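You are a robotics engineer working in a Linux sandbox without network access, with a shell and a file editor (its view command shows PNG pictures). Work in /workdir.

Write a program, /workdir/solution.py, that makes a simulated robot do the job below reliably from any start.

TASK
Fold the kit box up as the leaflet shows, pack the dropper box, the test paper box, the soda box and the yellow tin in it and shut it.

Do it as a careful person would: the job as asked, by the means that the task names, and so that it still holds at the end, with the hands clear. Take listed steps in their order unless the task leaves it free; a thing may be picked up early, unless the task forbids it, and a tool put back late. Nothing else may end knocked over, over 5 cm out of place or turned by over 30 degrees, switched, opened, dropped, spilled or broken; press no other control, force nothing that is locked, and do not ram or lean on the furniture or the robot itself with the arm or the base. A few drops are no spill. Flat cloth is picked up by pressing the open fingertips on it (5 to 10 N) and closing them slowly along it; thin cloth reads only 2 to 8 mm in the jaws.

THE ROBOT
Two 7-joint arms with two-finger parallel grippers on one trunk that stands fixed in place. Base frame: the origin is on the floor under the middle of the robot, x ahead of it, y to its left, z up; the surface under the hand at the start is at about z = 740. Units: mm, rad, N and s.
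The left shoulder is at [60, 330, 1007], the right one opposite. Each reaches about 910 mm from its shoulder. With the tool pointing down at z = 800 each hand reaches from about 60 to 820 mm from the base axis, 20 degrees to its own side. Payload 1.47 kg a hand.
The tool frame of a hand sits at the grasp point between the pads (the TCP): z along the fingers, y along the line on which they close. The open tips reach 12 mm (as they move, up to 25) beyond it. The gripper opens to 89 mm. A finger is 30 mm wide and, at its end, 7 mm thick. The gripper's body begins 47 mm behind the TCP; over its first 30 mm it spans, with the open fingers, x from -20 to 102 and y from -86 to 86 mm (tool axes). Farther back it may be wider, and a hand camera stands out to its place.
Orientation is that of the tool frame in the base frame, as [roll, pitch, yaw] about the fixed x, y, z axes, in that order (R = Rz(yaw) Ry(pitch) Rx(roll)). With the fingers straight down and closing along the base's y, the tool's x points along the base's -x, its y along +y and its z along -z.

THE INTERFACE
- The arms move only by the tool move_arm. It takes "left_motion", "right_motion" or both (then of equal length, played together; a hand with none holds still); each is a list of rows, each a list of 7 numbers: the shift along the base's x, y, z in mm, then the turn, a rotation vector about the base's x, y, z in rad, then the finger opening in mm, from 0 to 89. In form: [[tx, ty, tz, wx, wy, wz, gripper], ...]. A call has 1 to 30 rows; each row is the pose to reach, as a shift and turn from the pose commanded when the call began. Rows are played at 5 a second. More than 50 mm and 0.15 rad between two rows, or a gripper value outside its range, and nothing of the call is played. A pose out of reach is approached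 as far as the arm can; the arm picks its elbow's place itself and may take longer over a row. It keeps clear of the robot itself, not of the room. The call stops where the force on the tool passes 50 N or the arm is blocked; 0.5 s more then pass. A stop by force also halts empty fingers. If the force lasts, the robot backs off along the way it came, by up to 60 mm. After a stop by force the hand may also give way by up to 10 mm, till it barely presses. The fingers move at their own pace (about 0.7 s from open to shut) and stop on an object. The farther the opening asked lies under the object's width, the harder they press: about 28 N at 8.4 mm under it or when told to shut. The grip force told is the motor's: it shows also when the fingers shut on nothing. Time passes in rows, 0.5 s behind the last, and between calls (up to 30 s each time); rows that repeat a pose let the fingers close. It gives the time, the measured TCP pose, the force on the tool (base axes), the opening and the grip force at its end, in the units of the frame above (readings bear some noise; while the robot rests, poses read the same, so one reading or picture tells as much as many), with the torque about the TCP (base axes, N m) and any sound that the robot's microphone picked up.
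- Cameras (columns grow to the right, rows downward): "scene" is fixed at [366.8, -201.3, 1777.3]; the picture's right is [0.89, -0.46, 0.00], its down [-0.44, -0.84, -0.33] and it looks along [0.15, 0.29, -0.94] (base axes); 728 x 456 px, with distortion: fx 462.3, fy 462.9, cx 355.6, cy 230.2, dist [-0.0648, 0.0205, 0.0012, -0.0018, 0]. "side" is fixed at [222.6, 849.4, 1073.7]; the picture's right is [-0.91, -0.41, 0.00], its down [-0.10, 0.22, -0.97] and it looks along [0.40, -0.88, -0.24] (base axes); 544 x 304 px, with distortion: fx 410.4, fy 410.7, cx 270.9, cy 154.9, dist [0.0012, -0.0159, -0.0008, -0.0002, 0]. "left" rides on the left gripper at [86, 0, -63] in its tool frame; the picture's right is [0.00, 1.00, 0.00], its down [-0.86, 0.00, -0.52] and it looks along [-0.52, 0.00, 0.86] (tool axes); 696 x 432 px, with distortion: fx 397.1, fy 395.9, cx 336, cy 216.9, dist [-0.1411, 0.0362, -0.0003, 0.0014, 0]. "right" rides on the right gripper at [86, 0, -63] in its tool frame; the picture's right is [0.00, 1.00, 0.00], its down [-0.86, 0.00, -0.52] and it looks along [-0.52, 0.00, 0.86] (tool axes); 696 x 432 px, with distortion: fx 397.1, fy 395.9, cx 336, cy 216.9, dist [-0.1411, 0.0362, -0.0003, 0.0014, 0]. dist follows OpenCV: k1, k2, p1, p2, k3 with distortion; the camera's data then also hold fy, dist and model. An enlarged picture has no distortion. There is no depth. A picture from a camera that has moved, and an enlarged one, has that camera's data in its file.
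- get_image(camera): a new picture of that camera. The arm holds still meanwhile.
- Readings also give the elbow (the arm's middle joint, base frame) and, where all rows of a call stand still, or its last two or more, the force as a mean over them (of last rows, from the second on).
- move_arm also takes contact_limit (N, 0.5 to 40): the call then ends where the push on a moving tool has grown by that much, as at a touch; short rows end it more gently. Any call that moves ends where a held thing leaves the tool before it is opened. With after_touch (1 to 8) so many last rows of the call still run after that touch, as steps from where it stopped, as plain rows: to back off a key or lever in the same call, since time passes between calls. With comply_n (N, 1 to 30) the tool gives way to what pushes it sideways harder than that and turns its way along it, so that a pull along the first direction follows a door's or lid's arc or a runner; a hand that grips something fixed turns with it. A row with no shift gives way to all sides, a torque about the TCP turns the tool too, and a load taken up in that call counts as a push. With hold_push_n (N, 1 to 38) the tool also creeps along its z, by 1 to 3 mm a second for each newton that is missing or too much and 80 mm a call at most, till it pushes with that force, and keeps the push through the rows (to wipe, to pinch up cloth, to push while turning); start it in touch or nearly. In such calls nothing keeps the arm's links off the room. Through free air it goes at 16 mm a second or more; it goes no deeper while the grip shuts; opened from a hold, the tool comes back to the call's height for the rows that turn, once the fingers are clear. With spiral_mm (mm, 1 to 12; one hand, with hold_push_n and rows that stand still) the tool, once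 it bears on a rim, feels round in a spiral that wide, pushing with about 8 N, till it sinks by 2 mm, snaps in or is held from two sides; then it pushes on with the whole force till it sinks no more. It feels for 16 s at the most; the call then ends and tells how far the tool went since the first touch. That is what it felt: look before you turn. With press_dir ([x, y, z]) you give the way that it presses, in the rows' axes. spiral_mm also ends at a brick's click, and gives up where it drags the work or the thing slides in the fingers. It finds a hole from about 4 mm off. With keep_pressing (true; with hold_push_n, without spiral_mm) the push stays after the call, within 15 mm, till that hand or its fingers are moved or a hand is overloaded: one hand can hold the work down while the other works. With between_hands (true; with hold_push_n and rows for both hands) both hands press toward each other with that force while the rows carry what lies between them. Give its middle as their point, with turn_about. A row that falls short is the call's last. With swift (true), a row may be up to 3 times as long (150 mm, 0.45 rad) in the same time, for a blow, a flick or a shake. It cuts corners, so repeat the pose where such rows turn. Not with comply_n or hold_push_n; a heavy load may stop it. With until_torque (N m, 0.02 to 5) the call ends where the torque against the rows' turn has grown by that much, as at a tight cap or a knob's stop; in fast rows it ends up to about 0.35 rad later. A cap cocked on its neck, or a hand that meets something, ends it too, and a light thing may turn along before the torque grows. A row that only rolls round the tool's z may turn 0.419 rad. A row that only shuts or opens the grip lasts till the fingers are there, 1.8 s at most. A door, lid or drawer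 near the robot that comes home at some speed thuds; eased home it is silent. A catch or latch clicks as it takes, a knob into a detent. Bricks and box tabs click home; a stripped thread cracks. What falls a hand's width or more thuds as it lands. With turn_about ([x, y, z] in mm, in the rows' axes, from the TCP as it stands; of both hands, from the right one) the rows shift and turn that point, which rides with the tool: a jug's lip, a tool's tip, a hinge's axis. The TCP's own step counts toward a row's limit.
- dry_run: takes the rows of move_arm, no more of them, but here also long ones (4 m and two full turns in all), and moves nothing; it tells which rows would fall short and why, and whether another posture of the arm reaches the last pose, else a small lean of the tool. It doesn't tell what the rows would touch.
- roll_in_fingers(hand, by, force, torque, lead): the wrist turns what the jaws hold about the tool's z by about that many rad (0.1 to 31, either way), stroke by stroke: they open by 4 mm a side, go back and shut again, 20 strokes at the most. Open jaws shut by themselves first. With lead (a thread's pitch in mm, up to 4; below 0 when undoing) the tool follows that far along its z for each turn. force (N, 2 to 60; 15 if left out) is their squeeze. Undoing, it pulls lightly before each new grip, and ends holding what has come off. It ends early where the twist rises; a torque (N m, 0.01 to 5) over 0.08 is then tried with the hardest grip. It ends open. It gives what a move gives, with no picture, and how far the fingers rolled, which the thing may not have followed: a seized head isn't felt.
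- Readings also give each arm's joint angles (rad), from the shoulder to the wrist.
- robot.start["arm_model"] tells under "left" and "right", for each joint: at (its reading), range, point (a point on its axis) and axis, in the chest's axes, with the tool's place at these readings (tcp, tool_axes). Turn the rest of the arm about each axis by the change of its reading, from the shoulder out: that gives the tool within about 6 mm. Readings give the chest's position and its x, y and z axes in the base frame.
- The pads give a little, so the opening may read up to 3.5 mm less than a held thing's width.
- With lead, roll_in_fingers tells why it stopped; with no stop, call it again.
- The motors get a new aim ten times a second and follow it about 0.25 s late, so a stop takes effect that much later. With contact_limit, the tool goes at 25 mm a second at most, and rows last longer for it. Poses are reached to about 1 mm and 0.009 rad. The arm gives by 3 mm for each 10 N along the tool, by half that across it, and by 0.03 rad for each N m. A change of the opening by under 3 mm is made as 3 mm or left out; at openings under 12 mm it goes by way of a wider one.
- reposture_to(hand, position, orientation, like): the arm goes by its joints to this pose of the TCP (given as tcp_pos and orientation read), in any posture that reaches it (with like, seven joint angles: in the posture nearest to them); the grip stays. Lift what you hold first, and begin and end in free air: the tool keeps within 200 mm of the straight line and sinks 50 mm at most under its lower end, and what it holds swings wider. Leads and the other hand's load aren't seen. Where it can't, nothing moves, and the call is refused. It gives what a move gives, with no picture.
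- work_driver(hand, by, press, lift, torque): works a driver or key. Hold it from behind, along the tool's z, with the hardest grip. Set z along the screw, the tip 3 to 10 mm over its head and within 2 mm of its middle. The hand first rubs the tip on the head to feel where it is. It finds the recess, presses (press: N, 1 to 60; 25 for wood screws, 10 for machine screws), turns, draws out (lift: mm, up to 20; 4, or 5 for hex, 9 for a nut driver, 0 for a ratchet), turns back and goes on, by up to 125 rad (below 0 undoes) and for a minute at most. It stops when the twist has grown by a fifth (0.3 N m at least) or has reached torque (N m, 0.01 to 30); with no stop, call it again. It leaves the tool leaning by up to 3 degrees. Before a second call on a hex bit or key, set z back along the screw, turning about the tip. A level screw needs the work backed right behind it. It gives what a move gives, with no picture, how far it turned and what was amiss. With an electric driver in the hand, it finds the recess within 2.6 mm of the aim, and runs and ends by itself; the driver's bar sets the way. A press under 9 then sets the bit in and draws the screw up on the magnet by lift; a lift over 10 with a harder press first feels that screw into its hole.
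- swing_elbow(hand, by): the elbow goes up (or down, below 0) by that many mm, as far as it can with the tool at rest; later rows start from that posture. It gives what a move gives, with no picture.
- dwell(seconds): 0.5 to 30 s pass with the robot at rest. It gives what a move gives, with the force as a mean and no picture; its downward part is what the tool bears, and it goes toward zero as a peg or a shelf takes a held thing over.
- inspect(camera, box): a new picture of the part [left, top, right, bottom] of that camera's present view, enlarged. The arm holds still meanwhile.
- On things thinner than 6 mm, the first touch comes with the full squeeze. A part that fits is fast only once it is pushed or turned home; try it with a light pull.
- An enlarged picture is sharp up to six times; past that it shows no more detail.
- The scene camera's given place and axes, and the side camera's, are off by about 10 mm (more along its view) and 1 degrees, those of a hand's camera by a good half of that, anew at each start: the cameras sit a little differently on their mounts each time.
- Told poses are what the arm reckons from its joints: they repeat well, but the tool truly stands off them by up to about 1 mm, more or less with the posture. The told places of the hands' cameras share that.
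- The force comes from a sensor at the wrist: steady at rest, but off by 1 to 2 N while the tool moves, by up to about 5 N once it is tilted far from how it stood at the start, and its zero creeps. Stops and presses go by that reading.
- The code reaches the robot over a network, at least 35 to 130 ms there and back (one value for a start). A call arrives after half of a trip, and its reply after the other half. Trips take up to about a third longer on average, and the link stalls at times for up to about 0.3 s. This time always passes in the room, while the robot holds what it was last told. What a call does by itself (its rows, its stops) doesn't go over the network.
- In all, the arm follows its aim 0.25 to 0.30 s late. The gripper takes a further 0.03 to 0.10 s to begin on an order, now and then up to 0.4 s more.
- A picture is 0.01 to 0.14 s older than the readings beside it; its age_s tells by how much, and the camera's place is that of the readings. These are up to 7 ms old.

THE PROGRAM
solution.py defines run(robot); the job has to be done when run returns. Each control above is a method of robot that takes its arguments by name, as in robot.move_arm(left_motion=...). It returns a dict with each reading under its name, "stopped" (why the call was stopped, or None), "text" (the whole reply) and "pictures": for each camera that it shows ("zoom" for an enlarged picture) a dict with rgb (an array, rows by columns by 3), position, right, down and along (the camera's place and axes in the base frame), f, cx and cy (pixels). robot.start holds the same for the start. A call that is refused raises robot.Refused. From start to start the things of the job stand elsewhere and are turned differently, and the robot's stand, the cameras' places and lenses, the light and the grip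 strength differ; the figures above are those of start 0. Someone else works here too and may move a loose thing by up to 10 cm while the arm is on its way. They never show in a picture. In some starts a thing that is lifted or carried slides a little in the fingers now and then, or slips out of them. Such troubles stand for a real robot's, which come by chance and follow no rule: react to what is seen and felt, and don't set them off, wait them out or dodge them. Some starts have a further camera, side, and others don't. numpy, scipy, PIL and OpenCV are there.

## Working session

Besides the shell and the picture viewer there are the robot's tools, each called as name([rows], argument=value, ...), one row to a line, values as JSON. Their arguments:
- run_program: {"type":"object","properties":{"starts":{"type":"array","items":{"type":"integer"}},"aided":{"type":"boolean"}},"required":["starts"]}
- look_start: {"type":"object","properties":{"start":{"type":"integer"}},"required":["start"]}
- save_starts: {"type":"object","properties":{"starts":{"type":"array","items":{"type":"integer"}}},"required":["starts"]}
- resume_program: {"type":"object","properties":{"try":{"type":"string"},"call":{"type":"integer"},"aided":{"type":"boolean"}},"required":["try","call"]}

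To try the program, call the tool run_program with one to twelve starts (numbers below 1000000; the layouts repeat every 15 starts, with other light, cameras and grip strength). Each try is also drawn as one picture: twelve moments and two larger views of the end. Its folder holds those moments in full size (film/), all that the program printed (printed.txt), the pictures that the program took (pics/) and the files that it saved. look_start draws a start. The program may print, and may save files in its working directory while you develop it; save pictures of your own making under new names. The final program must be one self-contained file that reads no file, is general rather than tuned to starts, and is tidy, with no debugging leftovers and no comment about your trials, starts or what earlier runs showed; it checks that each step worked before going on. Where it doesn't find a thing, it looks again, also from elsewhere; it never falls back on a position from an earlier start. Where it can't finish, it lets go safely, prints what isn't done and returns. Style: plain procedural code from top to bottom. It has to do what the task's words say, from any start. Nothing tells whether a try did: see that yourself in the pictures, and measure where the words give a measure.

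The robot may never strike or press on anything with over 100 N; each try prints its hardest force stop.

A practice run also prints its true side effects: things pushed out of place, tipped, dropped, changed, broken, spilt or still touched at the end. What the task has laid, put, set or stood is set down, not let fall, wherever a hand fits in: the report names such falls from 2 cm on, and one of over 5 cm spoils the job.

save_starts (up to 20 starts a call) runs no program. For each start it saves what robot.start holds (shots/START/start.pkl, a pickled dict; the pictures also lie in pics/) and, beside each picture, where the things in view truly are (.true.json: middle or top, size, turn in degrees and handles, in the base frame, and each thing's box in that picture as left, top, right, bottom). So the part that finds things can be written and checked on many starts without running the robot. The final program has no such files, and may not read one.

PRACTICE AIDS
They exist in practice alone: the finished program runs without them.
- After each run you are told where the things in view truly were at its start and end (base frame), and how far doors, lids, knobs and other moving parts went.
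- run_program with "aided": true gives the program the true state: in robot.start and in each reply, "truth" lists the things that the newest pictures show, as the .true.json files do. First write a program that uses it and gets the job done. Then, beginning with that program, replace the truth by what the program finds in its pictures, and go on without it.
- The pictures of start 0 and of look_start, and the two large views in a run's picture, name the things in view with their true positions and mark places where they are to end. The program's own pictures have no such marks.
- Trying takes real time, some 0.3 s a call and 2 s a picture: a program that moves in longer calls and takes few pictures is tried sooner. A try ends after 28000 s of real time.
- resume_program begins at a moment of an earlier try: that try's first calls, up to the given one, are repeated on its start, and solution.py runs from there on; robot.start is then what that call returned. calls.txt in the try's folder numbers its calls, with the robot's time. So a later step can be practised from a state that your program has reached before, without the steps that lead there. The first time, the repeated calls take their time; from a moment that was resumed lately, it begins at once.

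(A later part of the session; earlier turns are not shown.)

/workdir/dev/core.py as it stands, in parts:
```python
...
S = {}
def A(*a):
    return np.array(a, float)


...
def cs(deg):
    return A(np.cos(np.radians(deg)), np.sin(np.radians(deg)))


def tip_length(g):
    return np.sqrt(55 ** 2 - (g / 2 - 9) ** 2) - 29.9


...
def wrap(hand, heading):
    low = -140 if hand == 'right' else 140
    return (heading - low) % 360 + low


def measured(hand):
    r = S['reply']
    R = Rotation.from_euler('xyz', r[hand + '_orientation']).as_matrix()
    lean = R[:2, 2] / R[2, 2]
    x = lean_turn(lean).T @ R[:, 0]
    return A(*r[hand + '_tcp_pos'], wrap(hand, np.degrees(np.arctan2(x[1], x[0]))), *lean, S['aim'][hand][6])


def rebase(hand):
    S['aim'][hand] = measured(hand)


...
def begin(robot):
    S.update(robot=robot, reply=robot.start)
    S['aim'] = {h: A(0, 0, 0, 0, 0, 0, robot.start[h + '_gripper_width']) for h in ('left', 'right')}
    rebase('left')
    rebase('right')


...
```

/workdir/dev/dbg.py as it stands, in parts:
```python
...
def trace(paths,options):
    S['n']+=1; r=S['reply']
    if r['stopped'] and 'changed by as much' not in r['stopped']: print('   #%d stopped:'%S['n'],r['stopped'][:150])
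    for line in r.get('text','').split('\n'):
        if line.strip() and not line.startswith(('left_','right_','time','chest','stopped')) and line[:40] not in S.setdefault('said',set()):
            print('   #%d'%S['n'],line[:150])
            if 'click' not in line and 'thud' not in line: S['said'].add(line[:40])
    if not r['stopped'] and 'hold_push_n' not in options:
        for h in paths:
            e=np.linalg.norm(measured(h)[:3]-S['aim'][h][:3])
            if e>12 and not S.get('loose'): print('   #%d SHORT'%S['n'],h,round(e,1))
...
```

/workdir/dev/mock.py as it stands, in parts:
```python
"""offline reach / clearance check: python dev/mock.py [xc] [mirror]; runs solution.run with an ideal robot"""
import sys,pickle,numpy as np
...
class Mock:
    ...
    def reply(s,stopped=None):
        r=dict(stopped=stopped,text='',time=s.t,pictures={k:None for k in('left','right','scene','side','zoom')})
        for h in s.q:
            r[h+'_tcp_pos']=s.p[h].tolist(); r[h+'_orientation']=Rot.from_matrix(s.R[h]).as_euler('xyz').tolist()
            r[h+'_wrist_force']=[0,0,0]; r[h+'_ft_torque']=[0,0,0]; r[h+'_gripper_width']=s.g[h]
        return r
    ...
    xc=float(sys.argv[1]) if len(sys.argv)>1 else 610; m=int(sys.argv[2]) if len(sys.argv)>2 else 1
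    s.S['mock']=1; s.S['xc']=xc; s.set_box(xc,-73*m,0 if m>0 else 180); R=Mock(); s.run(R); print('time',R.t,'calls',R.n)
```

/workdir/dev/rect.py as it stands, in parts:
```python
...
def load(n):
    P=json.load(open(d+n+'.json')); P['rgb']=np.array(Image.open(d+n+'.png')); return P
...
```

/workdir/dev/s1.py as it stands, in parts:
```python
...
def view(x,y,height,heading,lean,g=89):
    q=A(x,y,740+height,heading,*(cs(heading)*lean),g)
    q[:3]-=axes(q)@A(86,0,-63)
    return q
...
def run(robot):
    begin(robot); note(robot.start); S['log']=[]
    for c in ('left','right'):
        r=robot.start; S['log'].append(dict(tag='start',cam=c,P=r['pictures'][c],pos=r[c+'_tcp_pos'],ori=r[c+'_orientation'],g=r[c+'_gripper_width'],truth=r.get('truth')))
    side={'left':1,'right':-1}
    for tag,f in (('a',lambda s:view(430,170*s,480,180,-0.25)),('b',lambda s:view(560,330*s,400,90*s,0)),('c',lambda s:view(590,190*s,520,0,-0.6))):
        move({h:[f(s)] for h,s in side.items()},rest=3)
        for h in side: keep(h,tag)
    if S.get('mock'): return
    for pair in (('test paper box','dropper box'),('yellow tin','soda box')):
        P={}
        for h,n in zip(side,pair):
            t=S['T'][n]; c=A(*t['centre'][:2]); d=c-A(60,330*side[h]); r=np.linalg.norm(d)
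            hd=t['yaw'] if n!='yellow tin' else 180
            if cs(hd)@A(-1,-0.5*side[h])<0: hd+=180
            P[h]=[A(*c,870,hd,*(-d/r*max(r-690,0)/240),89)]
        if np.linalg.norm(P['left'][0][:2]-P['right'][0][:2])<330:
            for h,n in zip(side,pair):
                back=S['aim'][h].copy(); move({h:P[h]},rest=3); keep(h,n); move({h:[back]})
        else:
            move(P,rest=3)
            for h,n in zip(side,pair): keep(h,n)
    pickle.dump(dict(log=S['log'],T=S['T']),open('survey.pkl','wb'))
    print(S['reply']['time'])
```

run_program(starts=[0,1,2,3,4,5,6,7], aided=true)

```text
start 0: the program crashed; ended at 2 s after 2 calls; force stops 0; side effects: none; picture: runs/029_start0/film.png
truly, at the start (base frame, mm): kit box middle [609.0, 100.0, 741.0], turned 164.0 degrees; dropper box middle [558.0, -312.0, 750.0], turned -155.0 degrees; kit box inside top [609.0, 98.0, 743.0], turned 164.0 degrees; test paper box middle [485.0, 311.0, 749.0], turned -23.0 degrees; soda box middle [737.0, -159.0, 750.0], turned 178.0 degrees; yellow tin middle [592.0, 348.0, 749.0], turned 76.0 degrees; kit box right front ear middle [539.0, 237.0, 741.0], turned to -0.0 degrees (shut 90.0, open 0.0); kit box right lid wing middle [457.0, -85.0, 741.0], turned to 0.0 degrees (shut 90.0, open 0.0); kit box lid middle [549.0, -108.0, 741.0], turned to 0.0 degrees (shut 90.0, open 0.0); kit box lid flap middle [521.0, -205.0, 741.0], turned to 0.0 degrees (shut 90.0, open 0.0); kit box right side middle [508.0, 129.0, 741.0], turned to 0.0 degrees (shut 90.0, open 0.0); kit box right back ear middle [478.0, 23.0, 741.0], turned to 0.0 degrees (shut 90.0, open 0.0); kit box wall top middle [648.0, 232.0, 741.0], turned to -0.0 degrees (shut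 90.0, open 0.0); kit box front wall middle [640.0, 206.0, 741.0], turned to -0.0 degrees (shut 90.0, open 0.0); kit box inner wall middle [655.0, 258.0, 741.0], turned to 0.0 degrees (shut 90.0, open 0.0); clothes peg middle [495.0, 506.0, 745.0], turned -70.0 degrees
truly, at the end (base frame, mm): kit box middle [609.0, 100.0, 741.0], turned 164.0 degrees; dropper box middle [558.0, -312.0, 750.0], turned -155.0 degrees; kit box inside top [609.0, 98.0, 743.0], turned 164.0 degrees; test paper box middle [485.0, 311.0, 749.0], turned -23.0 degrees; soda box middle [737.0, -159.0, 750.0], turned 178.0 degrees; yellow tin middle [592.0, 348.0, 749.0], turned 76.0 degrees; kit box right side middle [508.0, 129.0, 741.0], turned to 0.0 degrees (shut 90.0, open 0.0); kit box lid flap middle [521.0, -205.0, 741.0], turned to 0.0 degrees (shut 90.0, open 0.0); kit box right front ear middle [539.0, 237.0, 741.0], turned to -0.0 degrees (shut 90.0, open 0.0); kit box lid middle [549.0, -108.0, 741.0], turned to 0.0 degrees (shut 90.0, open 0.0); kit box right lid wing middle [457.0, -85.0, 741.0], turned to 0.0 degrees (shut 90.0, open 0.0); kit box front wall middle [640.0, 206.0, 741.0], turned to -0.0 degrees (shut 90.0, open 0.0); kit box left lid wing middle [640.0, -138.0, 741.0], turned to 0.0 degrees (shut 90.0, open 0.0); kit box right back ear middle [478.0, 23.0, 741.0], turned to 0.0 degrees (shut 90.0, open 0.0); kit box wall top middle [648.0, 232.0, 741.0], turned to -0.0 degrees (shut 90.0, open 0.0); kit box inner wall middle [655.0, 258.0, 741.0], turned to 0.0 degrees (shut 90.0, open 0.0)
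truly, parts that move: kit box right front ear turns from 90 (shut) to 0 (open) degrees: -0 at the start, -0 to -0 on the way, -0 at the end; kit box right lid wing turns from 90 (shut) to 0 (open) degrees: 0 at the start, 0 to 0 on the way, 0 at the end; kit box lid turns from 90 (shut) to 0 (open) degrees: 0 at the start, 0 to 0 on the way, 0 at the end; kit box lid flap turns from 90 (shut) to 0 (open) degrees: 0 at the start, 0 to 0 on the way, 0 at the end; kit box right side turns from 90 (shut) to 0 (open) degrees: 0 at the start, 0 to 0 on the way, 0 at the end; kit box right back ear turns from 90 (shut) to 0 (open) degrees: 0 at the start, 0 to 0 on the way, 0 at the end; kit box wall top turns from 90 (shut) to 0 (open) degrees: -0 at the start, -0 to -0 on the way, -0 at the end; kit box front wall turns from 90 (shut) to 0 (open) degrees: -0 at the start, -0 to -0 on the way, -0 at the end
   #1 left joints allow a turn about the tool's z of: [0.0, -6.283]
   #1 right joints allow a turn about the tool's z of: [6.283, -0.175]
Traceback (most recent call last):
  File "solution.py", line 221, in run
    for h in side: keep(h,tag)
                   ~~~~^^^^^^^
  File "solution.py", line 213, in keep
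    S['log'].append(dict(tag=tag,cam=cam,P=r['pictures'][cam],pos=r[cam+'_tcp_pos'],ori=r[cam+'_orientation'],g=r[cam+'_gripper_width'],truth=r.get('truth')))
                                                                  ~^^^^^^^^^^^^^^^^
KeyError: 'left_tcp_pos'

start 1: the program crashed; ended at 2 s after 2 calls; force stops 0; side effects: none; picture: runs/029_start1/film.png
truly, at the start (base frame, mm): kit box middle [567.0, 30.0, 741.0], turned -21.0 degrees; dropper box middle [487.0, -230.0, 750.0], turned 58.0 degrees; kit box inside top [568.0, 32.0, 743.0], turned -21.0 degrees; test paper box middle [530.0, 385.0, 749.0], turned -45.0 degrees; soda box middle [735.0, -245.0, 750.0], turned 71.0 degrees; yellow tin middle [731.0, 426.0, 749.0], turned 12.0 degrees; kit box left front ear middle [428.0, -36.0, 741.0], turned to -0.0 degrees (shut 90.0, open 0.0); kit box inner wall middle [507.0, -124.0, 741.0], turned to 0.0 degrees (shut 90.0, open 0.0); kit box wall top middle [517.0, -98.0, 741.0], turned to -0.0 degrees (shut 90.0, open 0.0); kit box front wall middle [527.0, -73.0, 741.0], turned to -0.0 degrees (shut 90.0, open 0.0); kit box left back ear middle [509.0, 171.0, 741.0], turned to 0.0 degrees (shut 90.0, open 0.0); kit box left side middle [469.0, 69.0, 741.0], turned to 0.0 degrees (shut 90.0, open 0.0); kit box left lid wing middle [558.0, 269.0, 741.0], turned to 0.0 degrees (shut 90.0, open 0.0); kit box right front ear middle [624.0, -113.0, 741.0], turned to -0.0 degrees (shut 90.0, open 0.0); kit box back wall middle [608.0, 133.0, 741.0], turned to -0.0 degrees (shut 90.0, open 0.0); kit box lid middle [646.0, 231.0, 741.0], turned to 0.0 degrees (shut 90.0, open 0.0)
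truly, at the end (base frame, mm): kit box middle [567.0, 30.0, 741.0], turned -21.0 degrees; dropper box middle [487.0, -230.0, 750.0], turned 58.0 degrees; kit box inside top [568.0, 32.0, 743.0], turned -21.0 degrees; test paper box middle [530.0, 385.0, 749.0], turned -45.0 degrees; soda box middle [735.0, -245.0, 750.0], turned 71.0 degrees; yellow tin middle [731.0, 426.0, 749.0], turned 12.0 degrees; kit box left back ear middle [509.0, 171.0, 741.0], turned to 0.0 degrees (shut 90.0, open 0.0); kit box inner wall middle [507.0, -124.0, 741.0], turned to 0.0 degrees (shut 90.0, open 0.0); kit box wall top middle [517.0, -98.0, 741.0], turned to -0.0 degrees (shut 90.0, open 0.0); kit box front wall middle [527.0, -73.0, 741.0], turned to -0.0 degrees (shut 90.0, open 0.0); kit box left side middle [469.0, 69.0, 741.0], turned to 0.0 degrees (shut 90.0, open 0.0); kit box back wall middle [608.0, 133.0, 741.0], turned to -0.0 degrees (shut 90.0, open 0.0); kit box left lid wing middle [558.0, 269.0, 741.0], turned to 0.0 degrees (shut 90.0, open 0.0); kit box right front ear middle [624.0, -113.0, 741.0], turned to -0.0 degrees (shut 90.0, open 0.0); kit box left front ear middle [428.0, -36.0, 741.0], turned to -0.0 degrees (shut 90.0, open 0.0); kit box lid middle [646.0, 231.0, 741.0], turned to 0.0 degrees (shut 90.0, open 0.0)
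truly, parts that move: kit box left front ear turns from 90 (shut) to 0 (open) degrees: -0 at the start, -0 to -0 on the way, -0 at the end; kit box inner wall turns from 90 (shut) to 0 (open) degrees: 0 at the start, 0 to 0 on the way, 0 at the end; kit box wall top turns from 90 (shut) to 0 (open) degrees: -0 at the start, -0 to -0 on the way, -0 at the end; kit box front wall turns from 90 (shut) to 0 (open) degrees: -0 at the start, -0 to -0 on the way, -0 at the end; kit box left back ear turns from 90 (shut) to 0 (open) degrees: 0 at the start, 0 to 0 on the way, 0 at the end; kit box left side turns from 90 (shut) to 0 (open) degrees: 0 at the start, 0 to 0 on the way, 0 at the end; kit box left lid wing turns from 90 (shut) to 0 (open) degrees: 0 at the start, 0 to 0 on the way, 0 at the end; kit box right front ear turns from 90 (shut) to 0 (open) degrees: -0 at the start, -0 to -0 on the way, -0 at the end
   #1 left joints allow a turn about the tool's z of: [0.175, -6.283]
   #1 right joints allow a turn about the tool's z of: [6.283, -0.175]
Traceback (most recent call last):
  File "solution.py", line 221, in run
    for h in side: keep(h,tag)
                   ~~~~^^^^^^^
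  File "solution.py", line 213, in keep
    S['log'].append(dict(tag=tag,cam=cam,P=r['pictures'][cam],pos=r[cam+'_tcp_pos'],ori=r[cam+'_orientation'],g=r[cam+'_gripper_width'],truth=r.get('truth')))
                                                                  ~^^^^^^^^^^^^^^^^
KeyError: 'left_tcp_pos'

start 2: the program crashed; ended at 2 s after 2 calls; force stops 0; side effects: none; picture: runs/029_start2/film.png
truly, at the start (base frame, mm): kit box middle [500.0, 9.0, 741.0], turned 153.0 degrees; dropper box middle [622.0, -401.0, 750.0], turned -53.0 degrees; kit box inside top [499.0, 8.0, 743.0], turned 153.0 degrees; test paper box middle [538.0, 276.0, 749.0], turned 130.0 degrees; soda box middle [670.0, -293.0, 750.0], turned 52.0 degrees; yellow tin middle [722.0, 227.0, 749.0], turned -89.0 degrees; kit box right front ear middle [456.0, 157.0, 741.0], turned to -0.0 degrees (shut 90.0, open 0.0); kit box right side middle [405.0, 57.0, 741.0], turned to 0.0 degrees (shut 90.0, open 0.0); kit box front wall middle [550.0, 108.0, 741.0], turned to -0.0 degrees (shut 90.0, open 0.0); kit box wall top middle [562.0, 133.0, 741.0], turned to -0.0 degrees (shut 90.0, open 0.0); kit box lid middle [403.0, -184.0, 741.0], turned to -0.0 degrees (shut 90.0, open 0.0); kit box inner wall middle [574.0, 157.0, 741.0], turned to -0.0 degrees (shut 90.0, open 0.0); kit box left lid wing middle [486.0, -230.0, 741.0], turned to 0.0 degrees (shut 90.0, open 0.0); kit box lid flap middle [357.0, -274.0, 741.0], turned to 0.0 degrees (shut 90.0, open 0.0); kit box back wall middle [450.0, -90.0, 741.0], turned to -0.0 degrees (shut 90.0, open 0.0); kit box right lid wing middle [316.0, -144.0, 741.0], turned to 0.0 degrees (shut 90.0, open 0.0)
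truly, at the end (base frame, mm): kit box middle [500.0, 9.0, 741.0], turned 153.0 degrees; dropper box middle [622.0, -401.0, 750.0], turned -53.0 degrees; kit box inside top [499.0, 8.0, 743.0], turned 153.0 degrees; test paper box middle [538.0, 276.0, 749.0], turned 130.0 degrees; soda box middle [670.0, -293.0, 750.0], turned 52.0 degrees; yellow tin middle [722.0, 227.0, 749.0], turned -89.0 degrees; kit box right front ear middle [456.0, 157.0, 741.0], turned to -0.0 degrees (shut 90.0, open 0.0); kit box left back ear middle [544.0, -137.0, 741.0], turned to 0.0 degrees (shut 90.0, open 0.0); kit box left lid wing middle [486.0, -230.0, 741.0], turned to 0.0 degrees (shut 90.0, open 0.0); kit box wall top middle [562.0, 133.0, 741.0], turned to -0.0 degrees (shut 90.0, open 0.0); kit box inner wall middle [574.0, 157.0, 741.0], turned to -0.0 degrees (shut 90.0, open 0.0); kit box front wall middle [550.0, 108.0, 741.0], turned to -0.0 degrees (shut 90.0, open 0.0); kit box back wall middle [450.0, -90.0, 741.0], turned to -0.0 degrees (shut 90.0, open 0.0); kit box lid middle [403.0, -184.0, 741.0], turned to -0.0 degrees (shut 90.0, open 0.0); kit box right side middle [405.0, 57.0, 741.0], turned to 0.0 degrees (shut 90.0, open 0.0); kit box left side middle [594.0, -38.0, 741.0], turned to -0.0 degrees (shut 90.0, open 0.0)
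truly, parts that move: kit box right front ear turns from 90 (shut) to 0 (open) degrees: -0 at the start, -0 to -0 on the way, -0 at the end; kit box right side turns from 90 (shut) to 0 (open) degrees: 0 at the start, 0 to 0 on the way, 0 at the end; kit box front wall turns from 90 (shut) to 0 (open) degrees: -0 at the start, -0 to -0 on the way, -0 at the end; kit box wall top turns from 90 (shut) to 0 (open) degrees: -0 at the start, -0 to -0 on the way, -0 at the end; kit box lid turns from 90 (shut) to 0 (open) degrees: -0 at the start, -0 to -0 on the way, -0 at the end; kit box inner wall turns from 90 (shut) to 0 (open) degrees: -0 at the start, -0 to -0 on the way, -0 at the end; kit box left lid wing turns from 90 (shut) to 0 (open) degrees: 0 at the start, 0 to 0 on the way, 0 at the end; kit box lid flap turns from 90 (shut) to 0 (open) degrees: 0 at the start, 0 to 0 on the way, 0 at the end
   #1 left joints allow a turn about the tool's z of: [0.175, -6.283]
   #1 right joints allow a turn about the tool's z of: [6.283, 0.0]
Traceback (most recent call last):
  File "solution.py", line 221, in run
    for h in side: keep(h,tag)
                   ~~~~^^^^^^^
  File "solution.py", line 213, in keep
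    S['log'].append(dict(tag=tag,cam=cam,P=r['pictures'][cam],pos=r[cam+'_tcp_pos'],ori=r[cam+'_orientation'],g=r[cam+'_gripper_width'],truth=r.get('truth')))
                                                                  ~^^^^^^^^^^^^^^^^
KeyError: 'left_tcp_pos'

start 3: the program crashed; ended at 2 s after 2 calls; force stops 0; side effects: none; picture: runs/029_start3/film.png
truly, at the start (base frame, mm): kit box middle [546.0, -1.0, 741.0], turned 17.0 degrees; dropper box middle [813.0, -287.0, 750.0], turned 89.0 degrees; kit box inside top [545.0, 0.0, 743.0], turned 17.0 degrees; test paper box middle [657.0, 230.0, 749.0], turned 116.0 degrees; soda box middle [547.0, -315.0, 750.0], turned 31.0 degrees; yellow tin middle [630.0, 339.0, 749.0], turned -72.0 degrees; kit box left lid wing middle [391.0, 181.0, 741.0], turned to 0.0 degrees (shut 90.0, open 0.0); kit box lid middle [483.0, 206.0, 741.0], turned to -0.0 degrees (shut 90.0, open 0.0); kit box lid flap middle [454.0, 302.0, 741.0], turned to 0.0 degrees (shut 90.0, open 0.0); kit box left back ear middle [413.0, 73.0, 741.0], turned to 0.0 degrees (shut 90.0, open 0.0); kit box back wall middle [514.0, 105.0, 741.0], turned to -0.0 degrees (shut 90.0, open 0.0); kit box right lid wing middle [573.0, 236.0, 741.0], turned to 0.0 degrees (shut 90.0, open 0.0); kit box left front ear middle [477.0, -140.0, 741.0], turned to -0.0 degrees (shut 90.0, open 0.0); kit box right back ear middle [615.0, 135.0, 741.0], turned to 0.0 degrees (shut 90.0, open 0.0); kit box left side middle [445.0, -32.0, 741.0], turned to 0.0 degrees (shut 90.0, open 0.0); kit box inner wall middle [594.0, -159.0, 741.0], turned to 0.0 degrees (shut 90.0, open 0.0)
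truly, at the end (base frame, mm): kit box middle [546.0, -1.0, 741.0], turned 17.0 degrees; dropper box middle [813.0, -287.0, 750.0], turned 89.0 degrees; kit box inside top [545.0, 0.0, 743.0], turned 17.0 degrees; test paper box middle [657.0, 230.0, 749.0], turned 116.0 degrees; soda box middle [547.0, -315.0, 750.0], turned 31.0 degrees; yellow tin middle [630.0, 339.0, 749.0], turned -72.0 degrees; kit box left front ear middle [477.0, -140.0, 741.0], turned to -0.0 degrees (shut 90.0, open 0.0); kit box lid middle [483.0, 206.0, 741.0], turned to -0.0 degrees (shut 90.0, open 0.0); kit box back wall middle [514.0, 105.0, 741.0], turned to -0.0 degrees (shut 90.0, open 0.0); kit box wall top middle [586.0, -134.0, 741.0], turned to -0.0 degrees (shut 90.0, open 0.0); kit box inner wall middle [594.0, -159.0, 741.0], turned to 0.0 degrees (shut 90.0, open 0.0); kit box right lid wing middle [573.0, 236.0, 741.0], turned to 0.0 degrees (shut 90.0, open 0.0); kit box front wall middle [578.0, -107.0, 741.0], turned to -0.0 degrees (shut 90.0, open 0.0); kit box left lid wing middle [391.0, 181.0, 741.0], turned to 0.0 degrees (shut 90.0, open 0.0); kit box right back ear middle [615.0, 135.0, 741.0], turned to 0.0 degrees (shut 90.0, open 0.0); kit box left back ear middle [413.0, 73.0, 741.0], turned to 0.0 degrees (shut 90.0, open 0.0)
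truly, parts that move: kit box left lid wing turns from 90 (shut) to 0 (open) degrees: 0 at the start, 0 to 0 on the way, 0 at the end; kit box lid turns from 90 (shut) to 0 (open) degrees: -0 at the start, -0 to -0 on the way, -0 at the end; kit box lid flap turns from 90 (shut) to 0 (open) degrees: 0 at the start, 0 to 0 on the way, 0 at the end; kit box left back ear turns from 90 (shut) to 0 (open) degrees: 0 at the start, 0 to 0 on the way, 0 at the end; kit box back wall turns from 90 (shut) to 0 (open) degrees: -0 at the start, -0 to -0 on the way, -0 at the end; kit box right lid wing turns from 90 (shut) to 0 (open) degrees: 0 at the start, 0 to 0 on the way, 0 at the end; kit box left front ear turns from 90 (shut) to 0 (open) degrees: -0 at the start, -0 to -0 on the way, -0 at the end; kit box right back ear turns from 90 (shut) to 0 (open) degrees: 0 at the start, 0 to 0 on the way, 0 at the end
   #1 left joints allow a turn about the tool's z of: [0.175, -6.283]
   #1 right joints allow a turn about the tool's z of: [6.283, 0.0]
Traceback (most recent call last):
  File "solution.py", line 221, in run
    for h in side: keep(h,tag)
                   ~~~~^^^^^^^
  File "solution.py", line 213, in keep
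    S['log'].append(dict(tag=tag,cam=cam,P=r['pictures'][cam],pos=r[cam+'_tcp_pos'],ori=r[cam+'_orientation'],g=r[cam+'_gripper_width'],truth=r.get('truth')))
                                                                  ~^^^^^^^^^^^^^^^^
KeyError: 'left_tcp_pos'

start 4: the program crashed; ended at 2 s after 2 calls; force stops 0; side effects: none; picture: runs/029_start4/film.png
truly, at the start (base frame, mm): kit box middle [606.0, 70.0, 741.0], turned 174.0 degrees; dropper box middle [648.0, -390.0, 750.0], turned 141.0 degrees; kit box inside top [606.0, 68.0, 743.0], turned 174.0 degrees; test paper box middle [811.0, 211.0, 749.0], turned -107.0 degrees; soda box middle [786.0, -47.0, 750.0], turned 138.0 degrees; yellow tin middle [492.0, 278.0, 749.0], turned -19.0 degrees; kit box right lid wing middle [486.0, -138.0, 741.0], turned to 0.0 degrees (shut 90.0, open 0.0); kit box right back ear middle [489.0, -28.0, 741.0], turned to 0.0 degrees (shut 90.0, open 0.0); kit box lid middle [582.0, -145.0, 741.0], turned to 0.0 degrees (shut 90.0, open 0.0); kit box lid flap middle [571.0, -246.0, 741.0], turned to 0.0 degrees (shut 90.0, open 0.0); kit box right front ear middle [513.0, 193.0, 741.0], turned to -0.0 degrees (shut 90.0, open 0.0); kit box back wall middle [593.0, -40.0, 741.0], turned to -0.0 degrees (shut 90.0, open 0.0); kit box right side middle [501.0, 81.0, 741.0], turned to 0.0 degrees (shut 90.0, open 0.0); kit box left lid wing middle [676.0, -159.0, 741.0], turned to 0.0 degrees (shut 90.0, open 0.0); kit box wall top middle [621.0, 207.0, 741.0], turned to -0.0 degrees (shut 90.0, open 0.0); kit box front wall middle [618.0, 180.0, 741.0], turned to -0.0 degrees (shut 90.0, open 0.0)
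truly, at the end (base frame, mm): kit box middle [606.0, 70.0, 741.0], turned 174.0 degrees; dropper box middle [648.0, -390.0, 750.0], turned 141.0 degrees; kit box inside top [606.0, 68.0, 743.0], turned 174.0 degrees; test paper box middle [811.0, 211.0, 749.0], turned -107.0 degrees; soda box middle [786.0, -47.0, 750.0], turned 138.0 degrees; yellow tin middle [492.0, 278.0, 749.0], turned -19.0 degrees; kit box right front ear middle [513.0, 193.0, 741.0], turned to -0.0 degrees (shut 90.0, open 0.0); kit box right lid wing middle [486.0, -138.0, 741.0], turned to 0.0 degrees (shut 90.0, open 0.0); kit box lid middle [582.0, -145.0, 741.0], turned to 0.0 degrees (shut 90.0, open 0.0); kit box right side middle [501.0, 81.0, 741.0], turned to 0.0 degrees (shut 90.0, open 0.0); kit box lid flap middle [571.0, -246.0, 741.0], turned to 0.0 degrees (shut 90.0, open 0.0); kit box front wall middle [618.0, 180.0, 741.0], turned to -0.0 degrees (shut 90.0, open 0.0); kit box wall top middle [621.0, 207.0, 741.0], turned to -0.0 degrees (shut 90.0, open 0.0); kit box inner wall middle [624.0, 234.0, 741.0], turned to 0.0 degrees (shut 90.0, open 0.0); kit box right back ear middle [489.0, -28.0, 741.0], turned to 0.0 degrees (shut 90.0, open 0.0); kit box back wall middle [593.0, -40.0, 741.0], turned to -0.0 degrees (shut 90.0, open 0.0)
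truly, parts that move: kit box right lid wing turns from 90 (shut) to 0 (open) degrees: 0 at the start, 0 to 0 on the way, 0 at the end; kit box right back ear turns from 90 (shut) to 0 (open) degrees: 0 at the start, 0 to 0 on the way, 0 at the end; kit box lid turns from 90 (shut) to 0 (open) degrees: 0 at the start, 0 to 0 on the way, 0 at the end; kit box lid flap turns from 90 (shut) to 0 (open) degrees: 0 at the start, 0 to 0 on the way, 0 at the end; kit box right front ear turns from 90 (shut) to 0 (open) degrees: -0 at the start, -0 to -0 on the way, -0 at the end; kit box back wall turns from 90 (shut) to 0 (open) degrees: -0 at the start, -0 to -0 on the way, -0 at the end; kit box right side turns from 90 (shut) to 0 (open) degrees: 0 at the start, 0 to 0 on the way, 0 at the end; kit box left lid wing turns from 90 (shut) to 0 (open) degrees: 0 at the start, 0 to 0 on the way, 0 at the end
   #1 left joints allow a turn about the tool's z of: [0.175, -6.283]
   #1 right joints allow a turn about the tool's z of: [6.283, 0.0]
Traceback (most recent call last):
  File "solution.py", line 221, in run
    for h in side: keep(h,tag)
                   ~~~~^^^^^^^
  File "solution.py", line 213, in keep
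    S['log'].append(dict(tag=tag,cam=cam,P=r['pictures'][cam],pos=r[cam+'_tcp_pos'],ori=r[cam+'_orientation'],g=r[cam+'_gripper_width'],truth=r.get('truth')))
                                                                  ~^^^^^^^^^^^^^^^^
KeyError: 'left_tcp_pos'

start 5: the program crashed; ended at 2 s after 2 calls; force stops 0; side effects: none; picture: runs/029_start5/film.png
truly, at the start (base frame, mm): kit box middle [631.0, 114.0, 741.0], turned -177.0 degrees; dropper box middle [666.0, -342.0, 750.0], turned -174.0 degrees; kit box inside top [631.0, 112.0, 743.0], turned -177.0 degrees; test paper box middle [488.0, 331.0, 749.0], turned -132.0 degrees; soda box middle [462.0, -425.0, 750.0], turned -86.0 degrees; yellow tin middle [768.0, 315.0, 749.0], turned -132.0 degrees; kit box right front ear middle [520.0, 221.0, 741.0], turned to -0.0 degrees (shut 90.0, open 0.0); kit box right side middle [525.0, 109.0, 741.0], turned to 0.0 degrees (shut 90.0, open 0.0); kit box right lid wing middle [545.0, -110.0, 741.0], turned to 0.0 degrees (shut 90.0, open 0.0); kit box front wall middle [625.0, 224.0, 741.0], turned to -0.0 degrees (shut 90.0, open 0.0); kit box right back ear middle [530.0, -1.0, 741.0], turned to 0.0 degrees (shut 90.0, open 0.0); kit box wall top middle [624.0, 252.0, 741.0], turned to -0.0 degrees (shut 90.0, open 0.0); kit box inner wall middle [623.0, 279.0, 741.0], turned to 0.0 degrees (shut 90.0, open 0.0); kit box lid flap middle [646.0, -203.0, 741.0], turned to 0.0 degrees (shut 90.0, open 0.0); kit box lid middle [641.0, -102.0, 741.0], turned to 0.0 degrees (shut 90.0, open 0.0); kit box back wall middle [636.0, 3.0, 741.0], turned to -0.0 degrees (shut 90.0, open 0.0)
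truly, at the end (base frame, mm): kit box middle [631.0, 114.0, 741.0], turned -177.0 degrees; dropper box middle [666.0, -342.0, 750.0], turned -174.0 degrees; kit box inside top [631.0, 112.0, 743.0], turned -177.0 degrees; test paper box middle [488.0, 331.0, 749.0], turned -132.0 degrees; soda box middle [462.0, -425.0, 750.0], turned -86.0 degrees; yellow tin middle [768.0, 315.0, 749.0], turned -132.0 degrees; kit box right front ear middle [520.0, 221.0, 741.0], turned to -0.0 degrees (shut 90.0, open 0.0); kit box right side middle [525.0, 109.0, 741.0], turned to 0.0 degrees (shut 90.0, open 0.0); kit box right lid wing middle [545.0, -110.0, 741.0], turned to 0.0 degrees (shut 90.0, open 0.0); kit box front wall middle [625.0, 224.0, 741.0], turned to -0.0 degrees (shut 90.0, open 0.0); kit box lid flap middle [646.0, -203.0, 741.0], turned to 0.0 degrees (shut 90.0, open 0.0); kit box wall top middle [624.0, 252.0, 741.0], turned to -0.0 degrees (shut 90.0, open 0.0); kit box lid middle [641.0, -102.0, 741.0], turned to 0.0 degrees (shut 90.0, open 0.0); kit box inner wall middle [623.0, 279.0, 741.0], turned to 0.0 degrees (shut 90.0, open 0.0); kit box right back ear middle [530.0, -1.0, 741.0], turned to 0.0 degrees (shut 90.0, open 0.0)
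truly, parts that move: kit box right front ear turns from 90 (shut) to 0 (open) degrees: -0 at the start, -0 to -0 on the way, -0 at the end; kit box right side turns from 90 (shut) to 0 (open) degrees: 0 at the start, 0 to 0 on the way, 0 at the end; kit box right lid wing turns from 90 (shut) to 0 (open) degrees: 0 at the start, 0 to 0 on the way, 0 at the end; kit box front wall turns from 90 (shut) to 0 (open) degrees: -0 at the start, -0 to -0 on the way, -0 at the end; kit box right back ear turns from 90 (shut) to 0 (open) degrees: 0 at the start, 0 to 0 on the way, 0 at the end; kit box wall top turns from 90 (shut) to 0 (open) degrees: -0 at the start, -0 to -0 on the way, -0 at the end; kit box inner wall turns from 90 (shut) to 0 (open) degrees: 0 at the start, 0 to 0 on the way, 0 at the end; kit box lid flap turns from 90 (shut) to 0 (open) degrees: 0 at the start, 0 to 0 on the way, 0 at the end
   #1 left joints allow a turn about the tool's z of: [0.175, -6.283]
   #1 right joints allow a turn about the tool's z of: [6.283, 0.0]
Traceback (most recent call last):
  File "solution.py", line 221, in run
    for h in side: keep(h,tag)
                   ~~~~^^^^^^^
  File "solution.py", line 213, in keep
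    S['log'].append(dict(tag=tag,cam=cam,P=r['pictures'][cam],pos=r[cam+'_tcp_pos'],ori=r[cam+'_orientation'],g=r[cam+'_gripper_width'],truth=r.get('truth')))
                                                                  ~^^^^^^^^^^^^^^^^
KeyError: 'left_tcp_pos'

start 6: the program crashed; ended at 4 s after 2 calls; force stops 0; side effects: none; picture: runs/029_start6/film.png
truly, at the start (base frame, mm): kit box middle [619.0, 162.0, 741.0], turned 145.0 degrees; dropper box middle [557.0, -244.0, 750.0], turned -110.0 degrees; kit box inside top [618.0, 161.0, 743.0], turned 145.0 degrees; test paper box middle [541.0, 363.0, 749.0], turned -152.0 degrees; soda box middle [746.0, -143.0, 750.0], turned 113.0 degrees; yellow tin middle [727.0, 409.0, 749.0], turned -132.0 degrees; kit box lid flap middle [436.0, -96.0, 741.0], turned to 0.0 degrees (shut 90.0, open 0.0); kit box lid middle [494.0, -14.0, 741.0], turned to 0.0 degrees (shut 90.0, open 0.0); kit box left lid wing middle [570.0, -72.0, 741.0], turned to 0.0 degrees (shut 90.0, open 0.0); kit box right lid wing middle [414.0, 39.0, 741.0], turned to 0.0 degrees (shut 90.0, open 0.0); clothes peg middle [495.0, 606.0, 745.0], turned -70.0 degrees; kit box back wall middle [555.0, 72.0, 741.0], turned to -0.0 degrees (shut 90.0, open 0.0); kit box left back ear middle [642.0, 12.0, 741.0], turned to 0.0 degrees (shut 90.0, open 0.0); kit box right back ear middle [469.0, 134.0, 741.0], turned to 0.0 degrees (shut 90.0, open 0.0); peg pot middle [610.0, 591.0, 760.0], turned -90.0 degrees; silica gel tin middle [495.0, -461.0, 746.0], turned -90.0 degrees
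truly, at the end (base frame, mm): kit box middle [619.0, 162.0, 741.0], turned 145.0 degrees; dropper box middle [557.0, -244.0, 750.0], turned -110.0 degrees; kit box inside top [618.0, 161.0, 743.0], turned 145.0 degrees; test paper box middle [541.0, 363.0, 749.0], turned -152.0 degrees; soda box middle [746.0, -143.0, 750.0], turned 113.0 degrees; yellow tin middle [727.0, 409.0, 749.0], turned -132.0 degrees; kit box right back ear middle [469.0, 134.0, 741.0], turned to 0.0 degrees (shut 90.0, open 0.0); kit box right side middle [533.0, 224.0, 741.0], turned to 0.0 degrees (shut 90.0, open 0.0); kit box lid flap middle [436.0, -96.0, 741.0], turned to 0.0 degrees (shut 90.0, open 0.0); kit box back wall middle [555.0, 72.0, 741.0], turned to -0.0 degrees (shut 90.0, open 0.0); kit box left lid wing middle [570.0, -72.0, 741.0], turned to 0.0 degrees (shut 90.0, open 0.0); kit box lid middle [494.0, -14.0, 741.0], turned to 0.0 degrees (shut 90.0, open 0.0); kit box right lid wing middle [414.0, 39.0, 741.0], turned to 0.0 degrees (shut 90.0, open 0.0); kit box right front ear middle [598.0, 315.0, 741.0], turned to -0.0 degrees (shut 90.0, open 0.0); kit box front wall middle [683.0, 253.0, 741.0], turned to -0.0 degrees (shut 90.0, open 0.0)
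truly, parts that move: kit box lid flap turns from 90 (shut) to 0 (open) degrees: 0 at the start, 0 to 0 on the way, 0 at the end; kit box lid turns from 90 (shut) to 0 (open) degrees: 0 at the start, 0 to 0 on the way, 0 at the end; kit box left lid wing turns from 90 (shut) to 0 (open) degrees: 0 at the start, 0 to 0 on the way, 0 at the end; kit box right lid wing turns from 90 (shut) to 0 (open) degrees: 0 at the start, 0 to 0 on the way, 0 at the end; kit box back wall turns from 90 (shut) to 0 (open) degrees: -0 at the start, -0 to -0 on the way, -0 at the end; kit box left back ear turns from 90 (shut) to 0 (open) degrees: 0 at the start, 0 to 0 on the way, 0 at the end; kit box right back ear turns from 90 (shut) to 0 (open) degrees: 0 at the start, 0 to 0 on the way, 0 at the end; kit box right side turns from 90 (shut) to 0 (open) degrees: 0 at the start, 0 to 0 on the way, 0 at the end
   #1 left joints allow a turn about the tool's z of: [6.283, -0.175]
   #1 right joints allow a turn about the tool's z of: [6.283, -0.175]
Traceback (most recent call last):
  File "solution.py", line 221, in run
    for h in side: keep(h,tag)
                   ~~~~^^^^^^^
  File "solution.py", line 213, in keep
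    S['log'].append(dict(tag=tag,cam=cam,P=r['pictures'][cam],pos=r[cam+'_tcp_pos'],ori=r[cam+'_orientation'],g=r[cam+'_gripper_width'],truth=r.get('truth')))
                                                                  ~^^^^^^^^^^^^^^^^
KeyError: 'left_tcp_pos'

start 7: the program crashed; ended at 2 s after 2 calls; force stops 0; side effects: none; picture: runs/029_start7/film.png
truly, at the start (base frame, mm): kit box middle [517.0, 14.0, 741.0], turned 151.0 degrees; dropper box middle [414.0, -420.0, 750.0], turned -123.0 degrees; kit box inside top [516.0, 12.0, 743.0], turned 151.0 degrees; test paper box middle [444.0, 376.0, 749.0], turned 136.0 degrees; soda box middle [505.0, -324.0, 750.0], turned -35.0 degrees; yellow tin middle [542.0, 292.0, 749.0], turned -56.0 degrees; kit box left lid wing middle [496.0, -225.0, 741.0], turned to 0.0 degrees (shut 90.0, open 0.0); kit box left back ear middle [557.0, -133.0, 741.0], turned to 0.0 degrees (shut 90.0, open 0.0); kit box lid middle [414.0, -176.0, 741.0], turned to -0.0 degrees (shut 90.0, open 0.0); kit box lid flap middle [365.0, -265.0, 741.0], turned to 0.0 degrees (shut 90.0, open 0.0); kit box right front ear middle [478.0, 163.0, 741.0], turned to -0.0 degrees (shut 90.0, open 0.0); kit box back wall middle [464.0, -83.0, 741.0], turned to -0.0 degrees (shut 90.0, open 0.0); kit box right side middle [424.0, 64.0, 741.0], turned to 0.0 degrees (shut 90.0, open 0.0); kit box left side middle [610.0, -37.0, 741.0], turned to 0.0 degrees (shut 90.0, open 0.0); crucible shelf middle [560.0, -561.0, 754.0], turned -20.0 degrees; kit box front wall middle [570.0, 111.0, 741.0], turned to -0.0 degrees (shut 90.0, open 0.0)
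truly, at the end (base frame, mm): kit box middle [517.0, 14.0, 741.0], turned 151.0 degrees; dropper box middle [414.0, -420.0, 750.0], turned -123.0 degrees; kit box inside top [516.0, 12.0, 743.0], turned 151.0 degrees; test paper box middle [444.0, 376.0, 749.0], turned 136.0 degrees; soda box middle [505.0, -324.0, 750.0], turned -35.0 degrees; yellow tin middle [542.0, 292.0, 749.0], turned -56.0 degrees; kit box right front ear middle [478.0, 163.0, 741.0], turned to -0.0 degrees (shut 90.0, open 0.0); kit box left lid wing middle [496.0, -225.0, 741.0], turned to 0.0 degrees (shut 90.0, open 0.0); kit box left back ear middle [557.0, -133.0, 741.0], turned to 0.0 degrees (shut 90.0, open 0.0); kit box lid middle [414.0, -176.0, 741.0], turned to -0.0 degrees (shut 90.0, open 0.0); kit box wall top middle [583.0, 135.0, 741.0], turned to -0.0 degrees (shut 90.0, open 0.0); kit box back wall middle [464.0, -83.0, 741.0], turned to -0.0 degrees (shut 90.0, open 0.0); kit box front wall middle [570.0, 111.0, 741.0], turned to -0.0 degrees (shut 90.0, open 0.0); kit box inner wall middle [596.0, 159.0, 741.0], turned to 0.0 degrees (shut 90.0, open 0.0); kit box right side middle [424.0, 64.0, 741.0], turned to 0.0 degrees (shut 90.0, open 0.0); kit box lid flap middle [365.0, -265.0, 741.0], turned to 0.0 degrees (shut 90.0, open 0.0)
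truly, parts that move: kit box left lid wing turns from 90 (shut) to 0 (open) degrees: 0 at the start, 0 to 0 on the way, 0 at the end; kit box left back ear turns from 90 (shut) to 0 (open) degrees: 0 at the start, 0 to 0 on the way, 0 at the end; kit box lid turns from 90 (shut) to 0 (open) degrees: -0 at the start, -0 to -0 on the way, -0 at the end; kit box lid flap turns from 90 (shut) to 0 (open) degrees: 0 at the start, 0 to 0 on the way, 0 at the end; kit box right front ear turns from 90 (shut) to 0 (open) degrees: -0 at the start, -0 to -0 on the way, -0 at the end; kit box back wall turns from 90 (shut) to 0 (open) degrees: -0 at the start, -0 to -0 on the way, -0 at the end; kit box right side turns from 90 (shut) to 0 (open) degrees: 0 at the start, 0 to 0 on the way, 0 at the end; kit box left side turns from 90 (shut) to 0 (open) degrees: 0 at the start, 0 to 0 on the way, 0 at the end
   #1 left joints allow a turn about the tool's z of: [0.175, -6.283]
   #1 right joints allow a turn about the tool's z of: [5.76, -1.047]
Traceback (most recent call last):
  File "solution.py", line 221, in run
    for h in side: keep(h,tag)
                   ~~~~^^^^^^^
  File "solution.py", line 213, in keep
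    S['log'].append(dict(tag=tag,cam=cam,P=r['pictures'][cam],pos=r[cam+'_tcp_pos'],ori=r[cam+'_orientation'],g=r[cam+'_gripper_width'],truth=r.get('truth')))
                                                                  ~^^^^^^^^^^^^^^^^
KeyError: 'left_tcp_pos'
```

```bash
cd /workdir && python - <<'E'
import pickle,numpy as np
np.set_printoptions(precision=2,suppress=True,linewidth=200)
for s in range(15):
    d=pickle.load(open(f'/workdir/shots/{s}/start.pkl','rb'))
    if s==0: print(np.array(d['arm_model']['left']['range']).T); print(np.array(d['arm_model']['right']['range']).T)
    print(s,*[str(np.array(d[h+'_joint angles']))+str(np.array(d[h+'_tcp_pos']).round().astype(int)) for h in('left','right')])
E
cat runs/029_start6/calls.txt | cut -c1-300; ls -la --time-style=full-iso runs/029_start*/film.png | cut -c30-
```

```text
[[-3.05 -2.02 -3.05 -0.05 -3.05 -1.66 -3.05]
 [ 3.05  2.06  3.05  3.16  3.05  3.11  3.05]]
[[-3.05 -2.02 -3.05 -0.05 -3.05 -1.66 -3.05]
 [ 3.05  2.06  3.05  3.16  3.05  3.11  3.05]]
0 [ 1.3  -0.59 -0.97  2.19 -0.49  1.34 -2.61][ 448  290 1009] [ 0.82 -0.16 -0.31  2.01 -0.05  1.28 -2.62][ 445 -128 1035]
1 [ 0.61 -0.51 -0.28  2.19 -0.14  1.45 -2.77][ 388  252 1075] [ 0.81 -0.27 -0.14  2.04 -0.04  1.38 -2.47][ 380  -92 1066]
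2 [ 0.69 -0.24 -0.24  2.13 -0.06  1.25 -2.67][ 433  164 1022] [ 1.43 -0.52 -0.84  2.09 -0.39  1.42 -2.42][ 422 -191 1053]
3 [ 0.67 -0.33 -0.27  2.22 -0.09  1.24 -2.7 ][ 420  196 1015] [ 1.36 -0.64 -0.8   2.19 -0.45  1.45 -2.41][ 406 -222 1044]
4 [ 0.64 -0.44 -0.29  2.22 -0.12  1.35 -2.74][ 401  231 1046] [ 1.45 -0.36 -0.89  2.12 -0.29  1.26 -2.46][ 436 -156 1014]
5 [ 0.68 -0.27 -0.26  2.21 -0.07  1.19 -2.68][ 428  177 1000] [ 1.42 -0.48 -0.87  2.17 -0.38  1.31 -2.43][ 425 -183 1016]
6 [-0.51 -0.26 -0.4   2.26 -0.11  1.12  2.29][295 654 975] [ 0.92 -0.16 -0.42  2.13 -0.07  1.16 -2.61][ 443 -134  992]
7 [ 0.66 -0.36 -0.27  2.11 -0.09  1.38 -2.71][ 416  203 1064] [ 2.   -0.74 -1.56  1.81 -0.75  1.4  -2.55][ 570 -296  976]
8 [ 1.65 -0.45 -1.21  2.06 -0.44  1.28 -2.53][ 486  223 1002] [ 1.64 -0.55 -1.12  2.18 -0.52  1.27 -2.38][ 451 -197  985]
9 [ 0.48 -0.03  0.06  2.05  0.    1.12 -2.6 ][455  90 974] [ 1.59 -0.77 -0.98  2.08 -0.62  1.55 -2.36][ 436 -247 1049]
10 [ 1.9  -0.77 -1.42  1.71 -0.76  1.57 -2.61][ 560  334 1034] [ 1.47 -0.45 -0.87  2.05 -0.35  1.4  -2.43][ 430 -172 1053]
11 [ 0.66 -0.35 -0.28  2.24 -0.1   1.24 -2.71][ 416  203 1013] [ 1.46 -0.45 -0.86  2.02 -0.34  1.44 -2.43][ 429 -173 1066]
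12 [ 0.93 -0.41 -0.48  2.06 -0.18  1.45 -2.63][ 413  208 1082] [-0.22  0.14 -0.53  1.65  0.07  1.37  2.38][ 450 -668 1050]
13 [ 0.65 -0.39 -0.27  2.13 -0.1   1.39 -2.72][ 409  215 1065] [ 0.48 -0.08 -0.04  2.   -0.    1.22 -2.7 ][ 470 -139 1012]
14 [ 0.48 -0.1   0.04  1.93  0.    1.31 -2.62][ 450  108 1044] [ 1.46 -0.69 -1.02  2.19 -0.59  1.4  -2.47][ 445 -270 1008]
1 4.0 s move_arm
2 4.2 s get_image
366 1970-01-01 00:00:00.000000000 +0000 runs/029_start0/film.png
892 1970-01-01 00:00:00.000000000 +0000 runs/029_start1/film.png
150 1970-01-01 00:00:00.000000000 +0000 runs/029_start2/film.png
054 1970-01-01 00:00:00.000000000 +0000 runs/029_start3/film.png
344 1970-01-01 00:00:00.000000000 +0000 runs/029_start4/film.png
152 1970-01-01 00:00:00.000000000 +0000 runs/029_start5/film.png
231 1970-01-01 00:00:00.000000000 +0000 runs/029_start6/film.png
691 1970-01-01 00:00:00.000000000 +0000 runs/029_start7/film.png
```

```bash
cd /workdir
python - <<'E'
s=open('dev/core.py').read()
s=s.replace("""    return A(*r[hand + '_tcp_pos'], wrap(hand, np.degrees(np.arctan2(x[1], x[0]))), *lean, S['aim'][hand][6])""",
"""    aim = S['aim'][hand]
    heading = aim[3] + signed(np.degrees(np.arctan2(x[1], x[0])) - aim[3])
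    return A(*r[hand + '_tcp_pos'], heading, *lean, aim[6])""")
s=s.replace("""def tip_length(g):""","""def signed(deg):
    return (deg + 180) % 360 - 180


def tip_length(g):""")
s=s.replace("""    S['aim'] = {h: A(0, 0, 0, 0, 0, 0, robot.start[h + '_gripper_width']) for h in ('left', 'right')}
    rebase('left')
    rebase('right')
""","""    S['aim'] = {}
    for hand, side in SIDE.items():
        heading = 180 + side * (150 + np.degrees(robot.start[hand + '_joint angles'][6]))
        S['aim'][hand] = A(0, 0, 0, heading, 0, 0, robot.start[hand + '_gripper_width'])
        rebase(hand)
""")
s=s.replace("S = {}\n","S = {}\nSIDE = {'left': 1, 'right': -1}\n",1)
open('dev/core.py','w').write(s)
s=open('dev/s1.py').read()
s=s.replace("""    S['log'].append(dict(tag=tag,cam=cam,P=r['pictures'][cam],pos=r[cam+'_tcp_pos'],ori=r[cam+'_orientation'],g=r[cam+'_gripper_width'],truth=r.get('truth')))""",
"""    m=S['reply']; S['log'].append(dict(tag=tag,cam=cam,P=r['pictures'][cam],pos=m[cam+'_tcp_pos'],ori=m[cam+'_orientation'],g=m[cam+'_gripper_width'],truth=r.get('truth')))""")
s=s.replace("""(('a',lambda s:view(430,170*s,480,180,-0.25)),('b',lambda s:view(560,330*s,400,90*s,0)),('c',lambda s:view(590,190*s,520,0,-0.6)))""",
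"""(('c',lambda s:view(590,190*s,520,0,-0.6)),('b',lambda s:view(570,300*s,380,90*s,0)))""")
s=s.replace("""            if cs(hd)@A(-1,-0.5*side[h])<0: hd+=180""","""            if cs(hd)@A(-0.3,-side[h])<0: hd+=180""").replace("else 180","else 90")
open('dev/s1.py','w').write(s)
s=open('dev/dbg.py').read()
s=s.replace("not line.startswith(('left_','right_','time','chest','stopped'))","not line.startswith(('left','right','time','chest','stopped'))")
open('dev/dbg.py','w').write(s)
s=open('dev/mock.py').read()
s=s.replace("r[h+'_wrist_force']=[0,0,0];","r[h+'_joint angles']=s.q[h].tolist(); r[h+'_wrist_force']=[0,0,0];").replace("R=Mock();","R=Mock(int(sys.argv[3]) if len(sys.argv)>3 else 5);")
open('dev/mock.py','w').write(s)
E
cat dev/core.py dev/dbg.py dev/s1.py > solution.py && for s in 5 6 12; do python dev/mock.py 600 1 $s 2>&1 | tail -3; done
```

```text
time 9.6 calls 2
time 9.6 calls 2
time 9.6 calls 2
```

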